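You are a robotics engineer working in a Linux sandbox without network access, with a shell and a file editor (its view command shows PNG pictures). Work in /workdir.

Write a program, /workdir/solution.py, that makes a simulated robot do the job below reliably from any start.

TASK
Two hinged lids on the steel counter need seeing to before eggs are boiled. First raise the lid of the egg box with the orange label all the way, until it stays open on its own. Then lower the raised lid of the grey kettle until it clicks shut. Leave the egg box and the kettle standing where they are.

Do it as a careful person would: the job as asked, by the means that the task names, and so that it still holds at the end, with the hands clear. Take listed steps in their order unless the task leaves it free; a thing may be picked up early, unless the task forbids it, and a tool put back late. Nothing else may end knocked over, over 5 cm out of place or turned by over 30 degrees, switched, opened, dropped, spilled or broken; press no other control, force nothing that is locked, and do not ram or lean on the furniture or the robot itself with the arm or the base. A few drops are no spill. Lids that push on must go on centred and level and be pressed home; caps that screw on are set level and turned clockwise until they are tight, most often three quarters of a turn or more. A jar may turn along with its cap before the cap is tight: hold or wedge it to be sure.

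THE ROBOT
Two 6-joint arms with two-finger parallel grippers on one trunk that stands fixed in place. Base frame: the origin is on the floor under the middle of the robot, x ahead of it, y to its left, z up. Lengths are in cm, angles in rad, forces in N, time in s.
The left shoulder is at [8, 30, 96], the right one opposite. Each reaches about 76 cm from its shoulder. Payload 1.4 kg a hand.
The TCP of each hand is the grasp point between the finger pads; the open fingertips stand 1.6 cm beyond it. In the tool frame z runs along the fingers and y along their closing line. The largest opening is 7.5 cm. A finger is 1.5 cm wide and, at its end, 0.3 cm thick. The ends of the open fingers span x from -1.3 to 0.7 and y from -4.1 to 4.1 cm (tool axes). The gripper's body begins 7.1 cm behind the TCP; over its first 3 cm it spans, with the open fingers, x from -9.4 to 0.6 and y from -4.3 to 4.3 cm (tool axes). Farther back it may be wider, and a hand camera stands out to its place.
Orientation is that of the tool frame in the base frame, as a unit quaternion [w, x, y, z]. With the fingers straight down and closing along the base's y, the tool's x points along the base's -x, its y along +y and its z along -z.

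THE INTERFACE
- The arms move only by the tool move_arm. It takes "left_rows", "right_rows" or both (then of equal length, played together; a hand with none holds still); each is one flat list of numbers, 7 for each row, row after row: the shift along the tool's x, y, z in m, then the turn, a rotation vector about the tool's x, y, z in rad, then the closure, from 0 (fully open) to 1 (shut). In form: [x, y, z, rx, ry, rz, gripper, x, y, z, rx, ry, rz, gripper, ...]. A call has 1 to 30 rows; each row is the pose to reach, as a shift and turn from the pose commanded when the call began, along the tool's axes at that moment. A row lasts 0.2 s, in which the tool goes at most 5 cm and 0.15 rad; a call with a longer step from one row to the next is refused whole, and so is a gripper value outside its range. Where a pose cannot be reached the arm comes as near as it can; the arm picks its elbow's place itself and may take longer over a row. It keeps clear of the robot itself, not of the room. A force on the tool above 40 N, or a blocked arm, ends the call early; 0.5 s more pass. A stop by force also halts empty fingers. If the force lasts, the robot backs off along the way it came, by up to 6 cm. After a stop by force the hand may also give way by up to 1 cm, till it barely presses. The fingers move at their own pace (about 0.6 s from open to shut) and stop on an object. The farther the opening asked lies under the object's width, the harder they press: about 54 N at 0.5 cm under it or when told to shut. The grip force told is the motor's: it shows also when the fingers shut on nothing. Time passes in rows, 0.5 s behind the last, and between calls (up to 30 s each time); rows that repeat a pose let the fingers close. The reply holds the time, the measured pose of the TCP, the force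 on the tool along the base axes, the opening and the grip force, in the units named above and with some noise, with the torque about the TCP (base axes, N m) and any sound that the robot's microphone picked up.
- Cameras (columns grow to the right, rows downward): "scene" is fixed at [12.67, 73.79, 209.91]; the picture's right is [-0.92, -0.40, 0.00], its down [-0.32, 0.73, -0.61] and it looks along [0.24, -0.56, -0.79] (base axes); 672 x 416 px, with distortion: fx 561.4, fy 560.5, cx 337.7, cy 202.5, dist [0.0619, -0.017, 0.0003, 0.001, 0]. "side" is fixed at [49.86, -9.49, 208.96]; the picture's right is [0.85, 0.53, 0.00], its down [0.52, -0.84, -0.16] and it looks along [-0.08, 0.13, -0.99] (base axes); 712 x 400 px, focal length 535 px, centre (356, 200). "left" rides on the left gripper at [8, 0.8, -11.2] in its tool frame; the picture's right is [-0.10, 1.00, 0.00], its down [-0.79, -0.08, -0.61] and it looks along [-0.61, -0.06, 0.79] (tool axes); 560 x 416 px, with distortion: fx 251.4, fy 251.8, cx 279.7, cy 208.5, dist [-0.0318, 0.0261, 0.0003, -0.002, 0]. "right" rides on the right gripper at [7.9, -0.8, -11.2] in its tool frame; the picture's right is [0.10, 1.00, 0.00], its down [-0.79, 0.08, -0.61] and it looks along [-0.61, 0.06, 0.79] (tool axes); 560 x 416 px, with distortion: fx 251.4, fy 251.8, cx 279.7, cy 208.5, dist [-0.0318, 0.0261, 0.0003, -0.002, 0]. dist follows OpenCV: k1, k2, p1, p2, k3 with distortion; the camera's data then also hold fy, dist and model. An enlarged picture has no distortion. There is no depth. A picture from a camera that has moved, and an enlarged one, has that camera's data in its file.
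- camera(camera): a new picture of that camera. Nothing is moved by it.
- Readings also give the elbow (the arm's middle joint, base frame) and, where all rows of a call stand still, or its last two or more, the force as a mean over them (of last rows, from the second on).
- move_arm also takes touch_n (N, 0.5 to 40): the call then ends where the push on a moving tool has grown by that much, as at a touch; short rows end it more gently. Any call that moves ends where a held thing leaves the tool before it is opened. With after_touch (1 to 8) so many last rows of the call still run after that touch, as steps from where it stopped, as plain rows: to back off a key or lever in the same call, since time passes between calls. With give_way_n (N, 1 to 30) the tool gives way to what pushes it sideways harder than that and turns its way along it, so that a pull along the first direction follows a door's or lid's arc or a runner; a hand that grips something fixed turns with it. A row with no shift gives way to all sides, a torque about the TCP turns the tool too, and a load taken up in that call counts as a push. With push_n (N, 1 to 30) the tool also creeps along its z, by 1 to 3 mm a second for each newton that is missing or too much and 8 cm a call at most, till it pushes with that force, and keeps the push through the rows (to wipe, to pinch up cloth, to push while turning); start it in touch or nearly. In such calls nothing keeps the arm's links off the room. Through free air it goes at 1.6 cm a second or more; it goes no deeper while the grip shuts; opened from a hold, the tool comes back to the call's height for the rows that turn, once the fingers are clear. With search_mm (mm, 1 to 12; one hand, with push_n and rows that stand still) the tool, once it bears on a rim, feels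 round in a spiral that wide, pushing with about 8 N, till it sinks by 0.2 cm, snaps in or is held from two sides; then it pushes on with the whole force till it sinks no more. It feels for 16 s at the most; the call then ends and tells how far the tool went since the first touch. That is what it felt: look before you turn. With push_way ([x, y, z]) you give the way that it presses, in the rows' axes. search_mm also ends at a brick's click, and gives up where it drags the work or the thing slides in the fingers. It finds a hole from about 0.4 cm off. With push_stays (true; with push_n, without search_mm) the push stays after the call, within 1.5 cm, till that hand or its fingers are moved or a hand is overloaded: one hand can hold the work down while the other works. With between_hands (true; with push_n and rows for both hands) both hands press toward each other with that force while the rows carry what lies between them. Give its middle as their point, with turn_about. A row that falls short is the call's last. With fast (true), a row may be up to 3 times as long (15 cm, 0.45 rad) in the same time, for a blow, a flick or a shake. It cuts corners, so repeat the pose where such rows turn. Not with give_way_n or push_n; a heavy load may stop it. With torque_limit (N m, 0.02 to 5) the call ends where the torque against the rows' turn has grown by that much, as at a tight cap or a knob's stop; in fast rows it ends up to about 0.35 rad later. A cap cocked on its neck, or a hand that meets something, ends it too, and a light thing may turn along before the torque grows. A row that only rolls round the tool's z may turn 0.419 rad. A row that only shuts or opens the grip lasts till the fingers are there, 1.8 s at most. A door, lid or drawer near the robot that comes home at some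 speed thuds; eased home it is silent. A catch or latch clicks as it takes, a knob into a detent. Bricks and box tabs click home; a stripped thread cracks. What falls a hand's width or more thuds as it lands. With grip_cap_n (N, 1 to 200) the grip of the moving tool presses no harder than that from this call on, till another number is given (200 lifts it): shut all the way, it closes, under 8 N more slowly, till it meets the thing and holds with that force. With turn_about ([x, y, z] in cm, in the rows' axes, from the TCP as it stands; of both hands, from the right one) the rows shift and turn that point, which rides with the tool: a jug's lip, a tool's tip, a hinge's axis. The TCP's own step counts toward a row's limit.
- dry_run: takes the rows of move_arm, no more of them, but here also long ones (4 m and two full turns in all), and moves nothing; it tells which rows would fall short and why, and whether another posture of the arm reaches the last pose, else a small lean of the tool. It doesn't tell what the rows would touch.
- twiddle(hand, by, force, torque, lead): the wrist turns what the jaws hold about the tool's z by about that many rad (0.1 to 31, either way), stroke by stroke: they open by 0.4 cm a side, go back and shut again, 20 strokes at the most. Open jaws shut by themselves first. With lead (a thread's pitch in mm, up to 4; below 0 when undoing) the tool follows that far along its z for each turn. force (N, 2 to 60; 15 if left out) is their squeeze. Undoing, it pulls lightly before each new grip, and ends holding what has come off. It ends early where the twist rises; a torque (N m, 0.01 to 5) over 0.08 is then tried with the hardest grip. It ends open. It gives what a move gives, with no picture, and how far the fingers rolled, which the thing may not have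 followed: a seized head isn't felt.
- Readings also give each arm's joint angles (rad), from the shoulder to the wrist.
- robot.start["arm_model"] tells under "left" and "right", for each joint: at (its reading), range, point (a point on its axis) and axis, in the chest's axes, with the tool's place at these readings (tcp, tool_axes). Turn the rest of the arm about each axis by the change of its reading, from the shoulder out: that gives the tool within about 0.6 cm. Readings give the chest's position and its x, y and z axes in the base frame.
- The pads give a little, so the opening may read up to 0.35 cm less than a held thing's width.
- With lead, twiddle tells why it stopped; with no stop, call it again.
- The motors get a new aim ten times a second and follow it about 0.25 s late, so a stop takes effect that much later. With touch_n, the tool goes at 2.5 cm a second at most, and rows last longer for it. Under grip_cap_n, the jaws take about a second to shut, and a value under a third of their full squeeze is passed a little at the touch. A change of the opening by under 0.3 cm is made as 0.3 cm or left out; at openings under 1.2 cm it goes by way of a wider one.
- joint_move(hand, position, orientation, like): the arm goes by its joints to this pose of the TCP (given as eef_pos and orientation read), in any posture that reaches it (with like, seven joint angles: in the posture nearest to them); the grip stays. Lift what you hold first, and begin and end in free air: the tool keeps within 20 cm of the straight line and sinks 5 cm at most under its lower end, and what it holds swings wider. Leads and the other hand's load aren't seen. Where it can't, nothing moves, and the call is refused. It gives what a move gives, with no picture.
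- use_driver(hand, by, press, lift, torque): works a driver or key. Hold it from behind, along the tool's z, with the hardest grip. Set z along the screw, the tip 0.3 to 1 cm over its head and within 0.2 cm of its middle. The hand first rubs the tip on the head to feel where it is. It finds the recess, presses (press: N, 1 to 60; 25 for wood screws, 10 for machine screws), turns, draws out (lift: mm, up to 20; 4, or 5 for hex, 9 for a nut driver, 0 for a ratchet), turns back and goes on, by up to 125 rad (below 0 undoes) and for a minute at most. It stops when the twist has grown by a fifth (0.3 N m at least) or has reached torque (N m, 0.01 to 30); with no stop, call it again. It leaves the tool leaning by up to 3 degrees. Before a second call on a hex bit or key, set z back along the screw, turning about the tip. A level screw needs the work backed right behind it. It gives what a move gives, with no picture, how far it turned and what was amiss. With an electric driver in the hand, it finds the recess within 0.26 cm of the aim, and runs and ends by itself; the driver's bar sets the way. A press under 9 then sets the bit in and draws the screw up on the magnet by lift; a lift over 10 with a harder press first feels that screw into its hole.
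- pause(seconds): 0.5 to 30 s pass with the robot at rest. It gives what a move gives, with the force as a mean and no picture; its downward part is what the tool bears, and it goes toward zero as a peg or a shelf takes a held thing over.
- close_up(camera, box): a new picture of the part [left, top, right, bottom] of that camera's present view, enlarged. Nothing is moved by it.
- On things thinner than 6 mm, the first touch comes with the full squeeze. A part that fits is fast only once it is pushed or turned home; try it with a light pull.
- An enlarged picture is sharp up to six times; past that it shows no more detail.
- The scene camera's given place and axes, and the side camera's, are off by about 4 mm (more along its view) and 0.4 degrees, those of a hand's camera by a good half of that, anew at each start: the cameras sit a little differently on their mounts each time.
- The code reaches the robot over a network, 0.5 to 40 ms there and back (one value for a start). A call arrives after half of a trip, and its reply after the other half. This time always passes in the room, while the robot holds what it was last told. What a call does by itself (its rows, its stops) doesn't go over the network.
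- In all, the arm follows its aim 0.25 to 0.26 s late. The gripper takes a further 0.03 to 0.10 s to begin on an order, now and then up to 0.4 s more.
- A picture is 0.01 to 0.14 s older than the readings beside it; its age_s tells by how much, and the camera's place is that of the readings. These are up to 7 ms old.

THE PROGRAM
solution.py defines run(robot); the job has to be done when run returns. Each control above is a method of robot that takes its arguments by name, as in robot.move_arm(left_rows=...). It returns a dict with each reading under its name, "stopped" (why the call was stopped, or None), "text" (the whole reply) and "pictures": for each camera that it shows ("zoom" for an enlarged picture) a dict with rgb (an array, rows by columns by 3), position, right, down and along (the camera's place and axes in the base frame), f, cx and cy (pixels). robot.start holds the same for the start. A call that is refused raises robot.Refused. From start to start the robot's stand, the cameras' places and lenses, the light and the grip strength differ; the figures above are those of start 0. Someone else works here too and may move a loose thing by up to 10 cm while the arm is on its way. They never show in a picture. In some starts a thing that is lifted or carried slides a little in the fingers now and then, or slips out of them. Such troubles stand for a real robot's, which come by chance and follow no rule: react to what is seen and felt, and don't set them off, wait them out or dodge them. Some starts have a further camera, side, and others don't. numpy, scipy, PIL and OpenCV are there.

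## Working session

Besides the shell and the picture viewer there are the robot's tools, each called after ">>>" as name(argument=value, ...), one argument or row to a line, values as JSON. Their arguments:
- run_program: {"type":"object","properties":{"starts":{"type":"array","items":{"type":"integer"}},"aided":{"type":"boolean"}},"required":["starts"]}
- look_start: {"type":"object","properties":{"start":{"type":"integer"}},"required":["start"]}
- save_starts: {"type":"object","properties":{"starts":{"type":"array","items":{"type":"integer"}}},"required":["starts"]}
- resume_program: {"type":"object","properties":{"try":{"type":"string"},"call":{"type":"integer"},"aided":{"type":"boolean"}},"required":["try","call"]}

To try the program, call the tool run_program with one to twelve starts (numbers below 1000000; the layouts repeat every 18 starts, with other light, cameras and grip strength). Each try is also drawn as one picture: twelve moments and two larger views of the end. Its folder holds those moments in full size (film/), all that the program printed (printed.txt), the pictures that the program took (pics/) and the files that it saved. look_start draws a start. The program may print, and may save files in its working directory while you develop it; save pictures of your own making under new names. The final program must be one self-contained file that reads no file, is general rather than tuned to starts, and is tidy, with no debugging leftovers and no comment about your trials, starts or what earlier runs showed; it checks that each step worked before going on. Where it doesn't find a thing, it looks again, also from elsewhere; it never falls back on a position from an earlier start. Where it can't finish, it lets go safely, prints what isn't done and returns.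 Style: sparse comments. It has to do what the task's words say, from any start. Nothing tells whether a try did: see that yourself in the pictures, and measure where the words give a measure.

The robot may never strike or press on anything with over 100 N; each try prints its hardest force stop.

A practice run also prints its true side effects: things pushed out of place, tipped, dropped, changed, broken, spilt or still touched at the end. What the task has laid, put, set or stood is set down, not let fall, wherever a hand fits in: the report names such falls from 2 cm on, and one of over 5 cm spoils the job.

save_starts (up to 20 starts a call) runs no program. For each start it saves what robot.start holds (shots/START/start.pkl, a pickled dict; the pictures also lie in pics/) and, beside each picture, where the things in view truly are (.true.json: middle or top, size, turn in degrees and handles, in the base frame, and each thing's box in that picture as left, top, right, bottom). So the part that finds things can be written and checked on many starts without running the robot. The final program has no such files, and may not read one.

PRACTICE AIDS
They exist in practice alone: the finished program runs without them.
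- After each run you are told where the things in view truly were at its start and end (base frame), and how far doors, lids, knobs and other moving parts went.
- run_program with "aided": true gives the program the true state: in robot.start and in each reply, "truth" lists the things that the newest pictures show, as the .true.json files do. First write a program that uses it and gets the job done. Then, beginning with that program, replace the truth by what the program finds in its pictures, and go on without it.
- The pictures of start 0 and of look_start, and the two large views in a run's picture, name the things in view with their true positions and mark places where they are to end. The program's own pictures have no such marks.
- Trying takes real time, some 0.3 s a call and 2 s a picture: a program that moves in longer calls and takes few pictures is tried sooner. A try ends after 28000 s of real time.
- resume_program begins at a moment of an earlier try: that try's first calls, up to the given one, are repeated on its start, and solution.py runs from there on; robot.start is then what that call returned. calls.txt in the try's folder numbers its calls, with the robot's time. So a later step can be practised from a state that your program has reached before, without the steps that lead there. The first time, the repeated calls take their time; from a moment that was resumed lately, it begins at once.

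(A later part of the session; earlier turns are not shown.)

```bash
cd /workdir && cat dev/main.py
```

```text
"""Raises the lid of the egg box, then lowers the lid of the kettle until it clicks.

Lengths are in cm and angles in degrees, except for joint angles and rotation vectors.
"""

import itertools

import cv2
import numpy as np
from scipy.ndimage import map_coordinates
from scipy.optimize import least_squares, minimize
from scipy.spatial import ConvexHull
from scipy.spatial.transform import Rotation

COUNTER = 91.0
SEARCH_X, SEARCH_Y = (30, 80), (-50, 50)
ATTEMPTS = 5

# Both things have their origin on the counter, the hinge along x and the lid's free edge at +y.
BOX_HINGE = np.array([0, -5.3, 3.5])
LABEL_Z = 7.2
KETTLE_HINGE = np.array([0, -6.2, 19.9])
KNOB = np.array([0, 1.3, 22.15])
KETTLE_OPEN = 82.0

# Points on the straight edge of one open finger, in the tool frame.
FINGER_TIP = np.array([0.6, 3.75, 1.6])
FINGER_EDGE = np.array([0.6, 4.2, -0.8])


class Hitch(Exception):
    """A step did not work out."""


# Geometry

def rot(vector):
    return Rotation.from_rotvec(vector).as_matrix()


def rotvec(matrix):
    return Rotation.from_matrix(matrix).as_rotvec()


def squared_up(axes):
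    return Rotation.from_matrix(np.column_stack(axes)).as_matrix()


class Pose:
    def __init__(self, p=(0, 0, 0), R=np.eye(3)):
        self.p, self.R = np.array(p, float), R

    def __call__(self, points):
        return np.asarray(points, float) @ self.R.T + self.p

    def __matmul__(self, other):
        return Pose(self(other.p), self.R @ other.R)

    def inverse(self):
        return Pose(-self.p @ self.R, self.R.T)

    def shifted(self, by):
        return Pose(self.p + by, self.R)

    def toward(self, other, part):
        spin = rotvec(self.R.T @ other.R)
        return Pose(self.p + part * (other.p - self.p), self.R @ rot(part * spin))

    def gap(self, other):
        spin = rotvec(self.R.T @ other.R)
        return np.linalg.norm(other.p - self.p), np.degrees(np.linalg.norm(spin))

    def near(self, other, distance, angle):
        return all(np.less(self.gap(other), (distance, angle)))


def turned(vector, about):
    R = rot(vector)
    return Pose(about - R @ about, R)


def hinged(hinge, angle):
    return turned([np.radians(angle), 0, 0], hinge)


def standing(x, y, yaw):
    return Pose((x, y, COUNTER), rot([0, 0, np.radians(yaw)]))


def placed(point, at, R):
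    """The tool pose of orientation R that puts the tool's point at the given place."""
    return Pose(at - R @ point, R)


def aim(yaw, dip, roll):
    """A tool orientation; at roll 0 the camera hangs under the fingers."""
    return Rotation.from_euler("ZYZ", [yaw, 90 + dip, roll], degrees=True).as_matrix()


def climb(score, steps, rounds):
    """The offset from zero at which the score peaks, and the score there."""
    simplex = np.vstack([np.zeros(len(steps)), np.diag(steps)])
    best = minimize(lambda v: -score(v), simplex[0], method="Nelder-Mead",
                    options=dict(initial_simplex=simplex, maxfev=rounds, xatol=0.01))
    return best.x, -best.fun


# Shapes, each a list of convex parts given by their corners

def ring(radius, z, y=0.0, n=20):
    a = np.arange(n) * 2 * np.pi / n
    return np.column_stack([radius * np.cos(a), y + radius * np.sin(a), np.full(n, z)])


def ball(centre, radii):
    rings = [ring(np.sqrt(1 - z * z), z, n=8) for z in (-0.92, -0.4, 0.4, 0.92)]
    return np.vstack(rings) * 1.04 * np.array(radii) + centre


def block(xs, ys, zs):
    return np.array(list(itertools.product(xs, ys, zs)), float)


def finger(side):
    tip = block((-0.9, 0.6), (3.75, 4.1), (1.6,))
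    root = np.vstack([block((-9.4, 0.6), (3.75,), (-7.1,)), block((-9.4, 0.6), (6.0,), (-6.8,))])
    return np.vstack([tip, root]) * (1, side, 1)


GRIPPER = [finger(1), finger(-1), block((-9.4, 1.0), (-5, 5), (-10, -7.1))]
HAND = GRIPPER + [block((6.5, 9.5), (-2, 2), (-13, -10)), block((-8, -1), (-3.5, 3.5), (-22, -10))]
HAND_POINTS = np.vstack([np.linspace(a, b, 5) for part in HAND
                         for a, b in itertools.combinations(part, 2)])

BOX_BASE = block((-7.8, 7.8), (-5.3, 5.3), (0, 3.4))
BOX_LID = np.vstack([block((-7.4, 7.4), (-5.1, 5.1), (3.5,)), block((-6.6, 6.6), (-4.3, 4.3), (7.2,))])


class Fingertips:
    @staticmethod
    def layers(eye):
        tip = np.array([[0.41, 3.79, 1.6], [0.41, 4.12, 1.6], [-0.6, 3.79, 1.6],
                        [0.41, 3.79, -0.4], [0.41, 4.47, -0.4], [-1.6, 3.79, -0.4]])
        return [(tip, 1.0), (tip * (1, -1, 1), 1.0)]


class KettleShape:
    def __init__(self, lid):
        handle = [(0, -6.9, 17.9), (0, -10.25, 18.1), (0, -12.05, 16.5), (0, -12.65, 6.7),
                  (0, -11.4, 4.8), (0, -8.3, 3.8)]
        switch = block((9.7, 12.2), (-1.2, 1.2), (2, 2.6)) @ rot([0, 0, np.radians(210)]).T
        self.fittings = [np.vstack([ball(a, 1.13), ball(b, 1.13)]) for a, b in zip(handle, handle[1:])]
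        self.fittings.append(switch)
        spout = np.array([[-3.3, 4.9, 19.6], [3.3, 4.9, 19.6], [-0.5, 7.8, 19.6], [0.5, 7.8, 19.6]])
        self.foot = np.vstack([ring(7.8, 0), ring(7.8, 1)])
        self.body = [np.vstack([ring(7.8, 1), ring(7.0, 10), ring(5.93, 19.6)]),
                     np.vstack([spout, [0, 6.05, 15.2]])]
        self.mouth = [ring(5.63, 19.6), spout - (0, 0.5, 0)]
        plug = np.minimum(ring(5.5, 19.33), (99, 3.75, 99))
        dome = np.minimum(np.vstack([ring(5.82, 19.9), ring(5.82, 20.2), ring(3.55, 20.7)]), (99, 4.25, 99))
        stem = np.vstack([ring(0.5, z, KNOB[1], 6) for z in (20.5, KNOB[2])])
        self.lid = [np.maximum(hinged(KETTLE_HINGE, lid)(part), (-99, -99, 19.95))
                    for part in (np.vstack([plug, dome]), stem, ball(KNOB, (1.24, 1.24, 0.6)))]

    def parts(self):
        return self.fittings + self.body + self.lid

    def layers(self, eye):
        """The parts from back to front as seen from the eye, each with its darkness."""
        steep = eye[2] > 4 * np.hypot(*eye[:2])
        near = [steep or part.mean(0)[:2] @ eye[:2] >= 0 for part in self.fittings]
        groups = [([part for part, n in zip(self.fittings, near) if not n] + [self.foot], 1.0),
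                  (self.body, 0.25),
                  (self.mouth if eye[2] > 19.6 else [], 0.8),
                  ([part for part, n in zip(self.fittings, near) if n] + self.lid, 1.0)]
        return [(part, darkness) for parts, darkness in groups for part in parts]


# Pictures

class View:
    def __init__(self, picture, hidden=()):
        self.rgb = np.asarray(picture["rgb"], np.float32)
        self.size = np.array(self.rgb.shape[1::-1])
        self.pose = Pose(picture["position"],
                         squared_up([picture["right"], picture["down"], picture["along"]]))
        self.f = np.array([picture["f"], picture.get("fy", picture["f"])])
        self.centre = np.array([picture["cx"], picture["cy"]]) - 0.5
        self.dist = picture.get("dist")
        covered = self.paint([(part, 1) for part in hidden], Pose())
        self.clear = 1 - cv2.dilate(covered, np.ones((15, 15)))

    def pixel(self, points):
        d = (points - self.pose.p) @ self.pose.R
        x, y = np.moveaxis(np.clip(d[..., :2] / np.maximum(d[..., 2:], 0.5), -20, 20), -1, 0)
        if self.dist is not None:
            k1, k2, p1, p2, k3 = self.dist
            r = np.minimum(x * x + y * y, 2.2)
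            gain = 1 + r * (k1 + r * (k2 + r * k3))
            gain += 2 * (p1 * np.clip(y, -2, 2) + p2 * np.clip(x, -2, 2))
            x, y = x * gain + p2 * r, y * gain + p1 * r
        return np.stack([x, y], -1) * self.f + self.centre

    def inside(self, pixels, margin=1):
        return ((pixels >= margin) & (pixels <= self.size - 1 - margin)).all(-1)

    def px_per_cm(self, point):
        return self.f[0] / np.linalg.norm(point - self.pose.p)

    def paint(self, layers, pose, scale=1, corner=0, size=None):
        image = np.zeros((self.size if size is None else size)[::-1], np.uint8)
        if layers:
            pixels = (self.pixel(pose(np.vstack([part for part, _ in layers]))) + 0.5) * scale
            pixels = np.round(16 * (pixels - 0.5 - corner)).astype(np.int32)
            ends = np.cumsum([len(part) for part, _ in layers])
            for corners, (_, shade) in zip(np.split(pixels, ends), layers):
                cv2.fillConvexPoly(image, cv2.convexHull(corners), int(250 * shade), cv2.LINE_8, 4)
        return image.astype(np.float32) / 250


def sample(image, pixels):
    return map_coordinates(image, [pixels[..., 1], pixels[..., 0]], order=1, mode="nearest")


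def blurred(image, sigma):
    return cv2.GaussianBlur(np.asarray(image, np.float32), (0, 0), sigma)


def standard(values):
    return (values - values.mean()) / (values.std() + 1e-6)


def peaks(scores, count, spread):
    """The indices (yaw, x, y) of the highest scores that lie apart."""
    scores = scores.copy()
    for _ in range(count):
        k, i, j = np.unravel_index(scores.argmax(), scores.shape)
        yield k, i, j
        yaws = np.arange(k - 1, k + 2) % len(scores)
        scores[yaws, max(0, i - spread):i + spread + 1, max(0, j - spread):j + spread + 1] = -1


# Seeing the egg box

def orangeness(view):
    red, blue = view.rgb[..., 0], view.rgb[..., 2]
    return red - blue * np.clip(np.median(red + 1) / np.median(blue + 1), 0.75, 1.3)


def label_art(x, y, blur):
    """How orange the print is at these places on the lid."""
    def band(v, low, high):
        return (np.tanh((v - low) / (1.2 * blur)) - np.tanh((v - high) / (1.2 * blur))) / 2

    patches = [(1.0, -5.82, 5.82, 0.43, 3.61), (-0.9, -2.73, -0.06, 0.43, 2.6),
               (0.4, -2.47, -0.3, 0.5, 2.2), (-0.95, -4.89, -0.4, 2.96, 3.47),
               (0.55, 0.3, 4.8, -1.5, -0.45), (0.55, -4.4, -0.3, -1.5, -0.3)]
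    return sum(w * band(x, x0, x1) * band(y, y0, y1) for w, x0, x1, y0, y1 in patches)


def label_guesses(view):
    """Where a shut egg box may stand, best first."""
    x, y = np.meshgrid(np.arange(*SEARCH_X, 0.5), np.arange(*SEARCH_Y, 0.5), indexing="ij")
    pixels = view.pixel(np.stack([x, y, np.full_like(x, COUNTER + LABEL_Z)], -1))
    flat = blurred(sample(orangeness(view), pixels) * view.inside(pixels), 0.8)
    u, v = np.mgrid[-8:8.1:0.5, -8:8.1:0.5]
    scores = []
    for yaw in np.radians(np.arange(0, 360, 10)):
        a, b = u * np.cos(yaw) + v * np.sin(yaw), v * np.cos(yaw) - u * np.sin(yaw)
        area = (abs(a) < 7) & (abs(b) < 4.8)
        art = np.zeros_like(a)
        art[area] = standard(label_art(a[area], b[area], 0.5))
        match, mean, power = (cv2.filter2D(image, -1, kernel / area.sum())
                              for image, kernel in ((flat, art), (flat, area), (flat ** 2, area)))
        scores.append(match / np.sqrt(np.maximum(power - mean ** 2, 0) + 50))
    scores = np.array(scores)
    return [standing(x[i, j], y[i, j], 10 * k) for k, i, j in peaks(scores, 3, 6) if scores[k, i, j] > 0.45]


def fit_label(view, lid, firmness):
    """Refines the pose of the lid, whose tilt and height are held with that firmness."""
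    orange, middle = orangeness(view), np.array([0, 1, LABEL_Z])
    up, level = lid.R[:, 2], lid(middle)
    for blur, step, margin in ((0.5, 0.5, 1.0), (0.25, 0.25, 0.7), (0.06, 0.1, 0.45)):
        points = block(np.arange(-5.82 - margin, 5.82 + margin, step),
                       np.arange(-3.61 - margin, 3.61 + margin, step), (LABEL_Z,))
        if blur < 0.2:
            points = points[(points[:, 1] > 0.1) | (points[:, 1] < -2.6)]
        shown = view.inside(view.pixel(lid(points)), 3)
        if shown.mean() < 0.25:
            return lid, 0.0
        points = points[shown]
        art = standard(label_art(points[:, 0], points[:, 1], blur))
        image = blurred(orange, max(0.6, 0.6 * blur * view.px_per_cm(level)))

        def moved(v):
            return (lid @ turned((v[3:] - 1) / 10, middle)).shifted(v[:3] - 1)

        def seen(pose):
            return standard(sample(image, view.pixel(pose(points))))

        def misfit(v):
            pose = moved(v)
            return np.r_[(seen(pose) - art) * 10 / np.sqrt(len(art)),
                         firmness * (pose.R[:, 2] - up), firmness / 10 * (pose(middle) - level) @ up]

        lid = moved(least_squares(misfit, np.ones(6), diff_step=0.01, max_nfev=25).x)
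    return lid, float(np.mean(seen(lid) * art))


def box_lid_angle(view, box):
    """The lid angle whose outline best fits the pale green card, and how well it fits."""
    red, green, blue = np.moveaxis(np.log(blurred(view.rgb, 2) + 5), -1, 0)
    tint = green - (red + blue) / 2
    tint -= np.median(tint[view.clear > 0])
    card = np.exp(-((tint - 0.11) / 0.06) ** 2)
    angles = np.arange(0, 161, 5)
    outlines = [view.paint([(BOX_LID, 1)], box @ hinged(BOX_HINGE, a)) for a in angles]
    swept = (np.max(outlines, 0) > 0) & (view.clear > 0)
    if swept.sum() < 500:
        return 0, 0.0
    fits = [np.mean(standard(outline[swept]) * standard(card[swept])) for outline in outlines]
    return angles[np.argmax(fits)], max(fits)


# Seeing the kettle

class Edges:
    """Scores how well the edges of a picture follow those of a dark shape."""

    def __init__(self, view, scale, blur=1.0):
        self.view, self.scale = view, scale
        grey, self.clear = (cv2.resize(image, None, fx=scale, fy=scale, interpolation=cv2.INTER_AREA)
                            for image in (np.log(view.rgb.mean(2) + 12), view.clear))
        gy, gx = np.gradient(blurred(grey, blur))
        weight = self.clear / (np.hypot(gx, gy) + 0.05 / blur)
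        self.flux = np.gradient(gx * weight, axis=1) + np.gradient(gy * weight, axis=0)
        self.flux[[0, -1]] = self.flux[:, [0, -1]] = 0

    @staticmethod
    def window(image, corner, size):
        shift = np.float32([[1, 0, -corner[0]], [0, 1, -corner[1]]])
        return cv2.warpAffine(image, shift, tuple(map(int, size)), flags=cv2.INTER_NEAREST)

    def scores(self, shape, pose, reach=0):
        """The score at every shift in the picture of up to `reach` pixels."""
        layers = shape.layers(pose.inverse()(self.view.pose.p))
        pixels = self.view.pixel(pose(np.vstack([part for part, _ in layers]))) * self.scale
        limit = np.array(self.flux.shape[::-1]) + 20
        corner = np.clip(np.floor(pixels.min(0)) - 3, -20, limit).astype(int)
        size = np.clip(np.ceil(pixels.max(0)) + 4, -20, limit).astype(int) - corner
        if size.min() < 8:
            return np.zeros((2 * reach + 1, 2 * reach + 1), np.float32)
        stamp = self.view.paint(layers, pose, 3 * self.scale, 3 * corner, 3 * size)
        stamp = cv2.resize(stamp, tuple(map(int, size)), interpolation=cv2.INTER_AREA)
        outline = np.hypot(*np.gradient(blurred(stamp, 0.8)))
        length = (outline * (0.4 + 0.6 * self.window(self.clear, corner, size))).sum()
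        flux = self.window(self.flux, corner - reach, size + 2 * reach)
        match = cv2.matchTemplate(flux, stamp, cv2.TM_CCORR) if reach else np.array([[np.vdot(flux, stamp)]])
        return match / (length + 1e-3)

    def score(self, shape, pose):
< truncated lines 364-539 >
...           distance, angle = start.gap(pose)
            count = int(max(distance / pace, angle / 7)) + 1
            rows += [start.toward(pose, (i + 1) / count) for i in range(count)]
        rows = [Pose(row.p, self.turn.T @ row.R) for row in rows]
        for first in range(0, len(rows) - 1, 24):
            steps = [rows[first].inverse() @ row for row in rows[first + 1:first + 25]]
            flat = [float(n) for step in steps for n in (*step.p / 100, *rotvec(step.R), self.closure)]
            self.reply = self.robot.move_arm(**{self.side + "_rows": flat}, **options)
            self.clicked |= "click" in str(self.reply.get("heard"))
            if self.reply["stopped"]:
                raise Hitch(f"the {self.side} arm was stopped: {self.reply['stopped']}")

    def reach(self, goal, within=0.3, tries=3, pace=2.0):
        """Goes to the pose, making up for the lag of the soft joints."""
        for i in range(tries):
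            pose = self.pose()
            if pose.near(goal, within, 2.5):
                break
            self.play([pose.toward(goal, 0.8) if i else goal], pace)
        if not self.pose().near(goal, 2.5, 12):
            raise Hitch(f"the {self.side} hand did not get to its goal")

    def grip(self, closure, **options):
        self.closure = closure
        self.play([self.pose()] * 8, **options)

    def sweep(self, start, vias):
        """The tool's poses as the joints go through these angles."""
        poses = []
        for end in vias:
            count = int(abs(end - start).max() / 0.1) + 2
            poses += [self.forward(joints)[0] for joints in np.linspace(start, end, count)[1:]]
            start = end
        return poses

    def swing(self, vias):
        poses = self.sweep(self.joints(), vias)
        self.play([Pose(pose.p + self.shift, self.turn @ pose.R) for pose in poses], 4.0)

    def way_out(self, joints):
        """The postures from the folded arm to these joint angles."""
        return [np.r_[joints[0], self.FOLDED], np.r_[joints[0], self.FOLDED[:2], joints[3:]], joints]

    def travel(self, goal):
        joints, _ = self.solve(goal)
        self.out = True
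        self.swing([np.r_[self.joints()[0], self.FOLDED]] + self.way_out(joints))
        self.reach(goal, 1.0, 2)

    def back_off(self):
        """Lets go and backs out along the fingers, rising clear of low things."""
        if self.closure:
            self.grip(0.0)
        back = self.pose() @ Pose((0, 0, -7))
        self.play([back, back.shifted((0, 0, np.clip(COUNTER + 18 - back.p[2], 0, 9)))], 1.5)

    def fold(self):
        if self.out:
            self.swing(self.way_out(self.joints())[1::-1] + [np.r_[0, self.FOLDED]])
            self.out = False


# Ways to come at the lids

class Way:
    """Tool poses for one arm that comes in along a thing's hinge, from one end or the other."""

    def __init__(self, arm, thing, end, yaw, dip):
        self.arm, self.thing, self.end, self.yaw, self.dip = arm, thing, end, yaw, dip

    def in_room(self, pose):
        mirror = np.diag([self.end, 1, 1])
        return self.thing @ Pose(mirror @ pose.p, mirror @ pose.R @ np.diag([1, self.end, 1]))

    def cost(self, obstacles):
        """Grows as the arm nears its limits and the hand nears other things."""
        poses, joints = self.key_poses(), None
        cost = (abs(self.yaw - self.YAWS[0]) + abs(self.dip - self.DIPS[0])) / 20
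        for pose in list(poses):
            first = joints is None
            joints, miss = self.arm.solve(pose, joints)
            if miss > 5:
                return np.inf
            room = np.minimum(joints - self.arm.limits[:, 0], self.arm.limits[:, 1] - joints)
            stretch = max(0.9 - joints[2], 0)
            cost += 5 * miss + 8 * np.maximum(0.2 - room, 0).sum() + 6 * stretch
            if first:
                folded, *vias = self.arm.way_out(joints)
                poses += self.arm.sweep(folded, vias)[::3]
        points = np.vstack([pose(HAND_POINTS) for pose in poses])
        gap = min([(points @ planes[:, :3].T + planes[:, 3]).max(1).min() for planes in obstacles], default=9)
        return cost + 2 * max(2 - gap, 0) ** 2

    @classmethod
    def best(cls, arms, thing, obstacles):
        obstacles = [ConvexHull(part).equations for part in obstacles]
        ways = [cls(arm, thing, *choice) for arm in arms
                for choice in itertools.product((1, -1), cls.YAWS, cls.DIPS)]
        costs = [way.cost(obstacles) for way in ways]
        if min(costs) > 30:
            raise Hitch("no arm can get at it")
        return ways[np.argmin(costs)]


class BoxWay(Way):
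    YAWS, DIPS = (-3,), (25, 18, 33, 42)

    def at(self, point, place):
        return self.in_room(placed(point, place, aim(self.yaw, self.dip, -90)))

    def lookout(self, y=3):
        return self.at(FINGER_TIP, np.array([-10, y, 15]))

    def tab(self, angle, out=5.25, under=0.0):
        """The lower finger's edge under the tab of the lid at that angle."""
        sink = 1.5 * np.tan(np.radians(self.dip))
        return self.at(FINGER_TIP, hinged(BOX_HINGE, angle)((-0.5, out, 3.7 - under)) - (0, 0, sink))

    def rim(self, angle):
        """The same edge across the side rim of the lid at that angle."""
        return self.at(FINGER_EDGE, hinged(BOX_HINGE, angle)((-7.5, 3.2, 3.5)))

    def key_poses(self):
        return [self.lookout(), self.tab(0, 7, 0.9), self.tab(30), self.tab(60),
                self.rim(50), self.rim(135), self.lookout(-7)]


class KettleWay(Way):
    YAWS, DIPS = (-10, -25, 5, -40, 20), (12, 5, 22)

    def knob(self, angle, back=0.0):
        """The fingers round the knob of the lid at that angle, or that far short of it."""
        grip = placed(np.array([0, 0, 0.6 + back]), KNOB, aim(self.yaw, self.dip, 0))
        return self.in_room(hinged(KETTLE_HINGE, angle) @ grip)

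    def lookout(self, angle, back):
        """Short of the knob and high enough for the camera to see the kettle's mouth."""
        return self.knob(angle, back).shifted((0, 0, max(self.yaw + 10, 0) * back / 50))

    def key_poses(self):
        return [self.lookout(KETTLE_OPEN, 13), self.knob(KETTLE_OPEN), self.knob(40), self.knob(0),
                self.lookout(0, 9)]


# The job

class Job:
    def __init__(self, robot):
        self.robot = robot
        self.arms = [Arm(robot, side) for side in ("left", "right")]
        self.cameras = [name for name in ("side", "scene") if name in robot.start["pictures"]]
        self.places = {"egg box": None, "kettle": None}
        self.box_lid, self.kettle_lid = 0.0, KETTLE_OPEN

    def take_in(self, names, views, by_hand=False):
        """Notes where the views show these things, and returns the names of those not shown."""
        names = list(names)
        for view in views:
            for name in list(names):
                place = (spot_box(view, by_hand) if name == "egg box"
                         else spot_kettle(view, by_hand, self.kettle_lid))
                if place is not None:
                    self.places[name] = place
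                    names.remove(name)
            if not names:
                break
        return names

    def fixed_views(self):
        return (View(self.robot.camera(camera=name)["pictures"][name]) for name in self.cameras)

    def find(self, *names):
        """Looks with the fixed cameras, then with the hands for what has no known place."""
        lost = [name for name in self.take_in(names, self.fixed_views()) if self.places[name] is None]
        for arm, inward in zip(self.arms, (-1, 1)):
            for yaw, dip in ((25, 50), (45, 55), (5, 60)):
                if lost:
                    arm.forget_error()
                    post = Pose((30, -22 * inward, COUNTER + 36), aim(yaw * inward, dip, 0))
                    (arm.reach if arm.out else arm.travel)(post)
                    lost = self.take_in(lost, [arm.look()], by_hand=True)
            arm.fold()
        if names[0] in lost:
            raise Hitch(f"the {names[0]} was not found")

    def confirm(self, name, arm, view, seen, fits, slack):
        """Lines the hand up with a thing as seen; one that is missing or has moved ends the attempt."""
        if not fits:
            self.places[name] = None
            raise Hitch(f"the {name} is not where it was")
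        if not arm.register(seen, self.places[name], slack, 15):
            self.places[name] = grounded(seen, view)
            raise Hitch(f"the {name} has moved")

    def check_unmoved(self, name):
        before = self.places[name]
        self.take_in([name], self.fixed_views())
        if before is not None and not before.near(self.places[name], 3.5, 20):
            raise Hitch(f"the {name} has moved")

    def track_box(self, arm, angles=None, slack=2.0):
        """Measures the lid's angle by its label, given the angles at which it may be."""
        box, view = self.places["egg box"], arm.look()
        guesses = [box @ hinged(BOX_HINGE, angle) for angle in angles or [self.box_lid]]
        lid, fit = max((fit_label(view, guess, 1) for guess in guesses), key=lambda found: found[1])
        if fit < 0.9:
            fits = [fit_label(view, guess, 1) for guess in label_guesses(view)]
            lid, fit = max(fits + [(lid, fit)], key=lambda found: found[1])
        if fit > 0.85 and (angles or self.box_lid):
            self.box_lid = np.degrees(rotvec(box.R.T @ lid.R)[0])
        self.confirm("egg box", arm, view, lid @ hinged(BOX_HINGE, -self.box_lid), fit > 0.85, slack)

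    def lift_tab(self, way):
        """Sets a finger under the tab and lifts until the lid is at 60 degrees or stays behind."""
        arm, goal = way.arm, self.box_lid
        for out, under, within, pace in ((7.2, -4, 0.4, 1.5), (6.8, 0.8, 0.2, 0.8), (5.8, 0.8, 0.15, 0.25)):
            arm.reach(way.tab(goal, out, under), within, 3, pace)
            self.track_box(arm)
        for out, under in ((5.5, 0.8), (5.35, 0.7), (5.3, 0.35), (5.25, 0)):
            arm.play([way.tab(goal, out, under)], 0.15)
        for step in (2, 3, 4, 4, 4, 4):
            if goal < 58 and self.box_lid > goal - 7:
                for _ in range(4):
                    goal += step
                    arm.play([way.tab(goal)], 0.2)
                self.track_box(arm, [goal, self.box_lid])
        arm.play([way.tab(goal, 7.0, 1.0)], 0.5)

    def open_box(self):
        self.find(*(["kettle"] if self.box_lid > 3 and self.places["egg box"] else ["egg box", "kettle"]))
        box, kettle = self.places["egg box"], self.places["kettle"]
        way = BoxWay.best(self.arms, box, [kettle(part) for part in KettleShape(KETTLE_OPEN).parts()] if kettle else [])
        arm = way.arm
        arm.travel(way.lookout())
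        self.check_unmoved("kettle")
        if self.box_lid < 50:
            self.track_box(arm, slack=4.5)
        for _ in range(3):
            if self.box_lid < 50:
                self.lift_tab(way)
        if self.box_lid < 50:
            raise Hitch("the finger lost the tab of the lid")
        for _ in range(2):
            start = min(self.box_lid, 100) - 15
            arm.reach(way.rim(start), 0.4)
            for angles in np.array_split(np.linspace(start, 138, 13)[1:], 3):
                arm.play([way.rim(angle) for angle in angles], 1.0)
                arm.reach(way.rim(angles[-1]), 0.4, 2)
            self.box_lid = 138
            arm.play([arm.pose().shifted((0, 0, 5))], 2.0)
            arm.reach(way.lookout(-7), 0.8, 2)
            angle, fit = box_lid_angle(arm.look(), box)
            if fit < 0.4:
                raise Hitch("the lid of the egg box could not be made out")
            self.box_lid = angle
            if angle >= 130:
                return
            arm.reach(way.lookout(), 0.8, 2)
        raise Hitch("the lid of the egg box did not stay open")

    def track_kettle(self, arm, slack):
        """Lines the hand up with the kettle and measures the angle of its lid."""
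        view = arm.look()
        seen, fit = max((fit_kettle(view, KettleShape(lid), self.places["kettle"], 3 * slack)
                         for lid in (0, KETTLE_OPEN)), key=lambda found: found[1])
        self.confirm("kettle", arm, view, seen, fit > 0.5, slack)
        edges = Edges(view, 0.7, 1.2)
        self.kettle_lid = max(range(0, 90, 2), key=lambda lid: edges.score(KettleShape(lid), seen))

    def shut_kettle(self):
        self.find("kettle")
        box = self.places["egg box"]
        obstacles = [box(BOX_BASE), (box @ hinged(BOX_HINGE, self.box_lid))(BOX_LID)] if box else []
        way = KettleWay.best(self.arms, self.places["kettle"], obstacles)
        arm = way.arm
        arm.forget_error()
        arm.travel(way.lookout(self.kettle_lid, 13))
        self.track_kettle(arm, 4.5)
        if self.kettle_lid <= 2:
            return
        for back in (8, 4):
            arm.reach(way.lookout(self.kettle_lid, back), 0.3, 3, 1.0)
            self.track_kettle(arm, 2.5)
        arm.reach(way.knob(self.kettle_lid), 0.2, 3, 0.5)
        arm.clicked = False
        arm.grip(1.0, grip_cap_n=8)
        if arm.opening() > 1.2:
            for angle in [*np.linspace(self.kettle_lid, 6, 8)[1:], 2, -1, -3]:
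                if not arm.clicked:
                    arm.play([way.knob(angle)], 0.4)
        else:
            angle = self.kettle_lid
        if arm.clicked:
            self.kettle_lid = 0
        arm.grip(0.0)
        arm.play([way.knob(max(angle, 0), 4).shifted((0, 0, 0.3)), way.lookout(max(angle, 0), 9)], 1.0)
        self.track_kettle(arm, 3.5)
        if self.kettle_lid > (6 if arm.clicked else 2):
            raise Hitch("the lid of the kettle is not shut")

    def clear_hands(self, back_off):
        for arm in self.arms:
            for _ in range(3):
                try:
                    if arm.out and back_off:
                        arm.back_off()
                    arm.fold()
                    break
                except (Hitch, self.robot.Refused) as hitch:
                    print(f"While clearing the hands: {hitch}")
                    back_off = True

    def attempt(self, step):
        """Runs a step until it works out; returns None then, or else what went wrong."""
        for _ in range(ATTEMPTS):
            try:
                step()
                self.clear_hands(back_off=False)
                return None
            except (Hitch, self.robot.Refused) as hitch:
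                trouble = str(hitch)
                print(f"Starting the step over: {trouble}")
                self.clear_hands(back_off=True)
        return trouble


def run(robot):
    job = Job(robot)
    trouble = job.attempt(job.open_box)
    if trouble:
        print(f"Not done: the egg box is not open and the kettle is not shut ({trouble}).")
        return
    trouble = job.attempt(job.shut_kettle)
    print(f"Not done: the kettle is not shut ({trouble})." if trouble
          else "Done: the egg box is open and the kettle is shut.")
```

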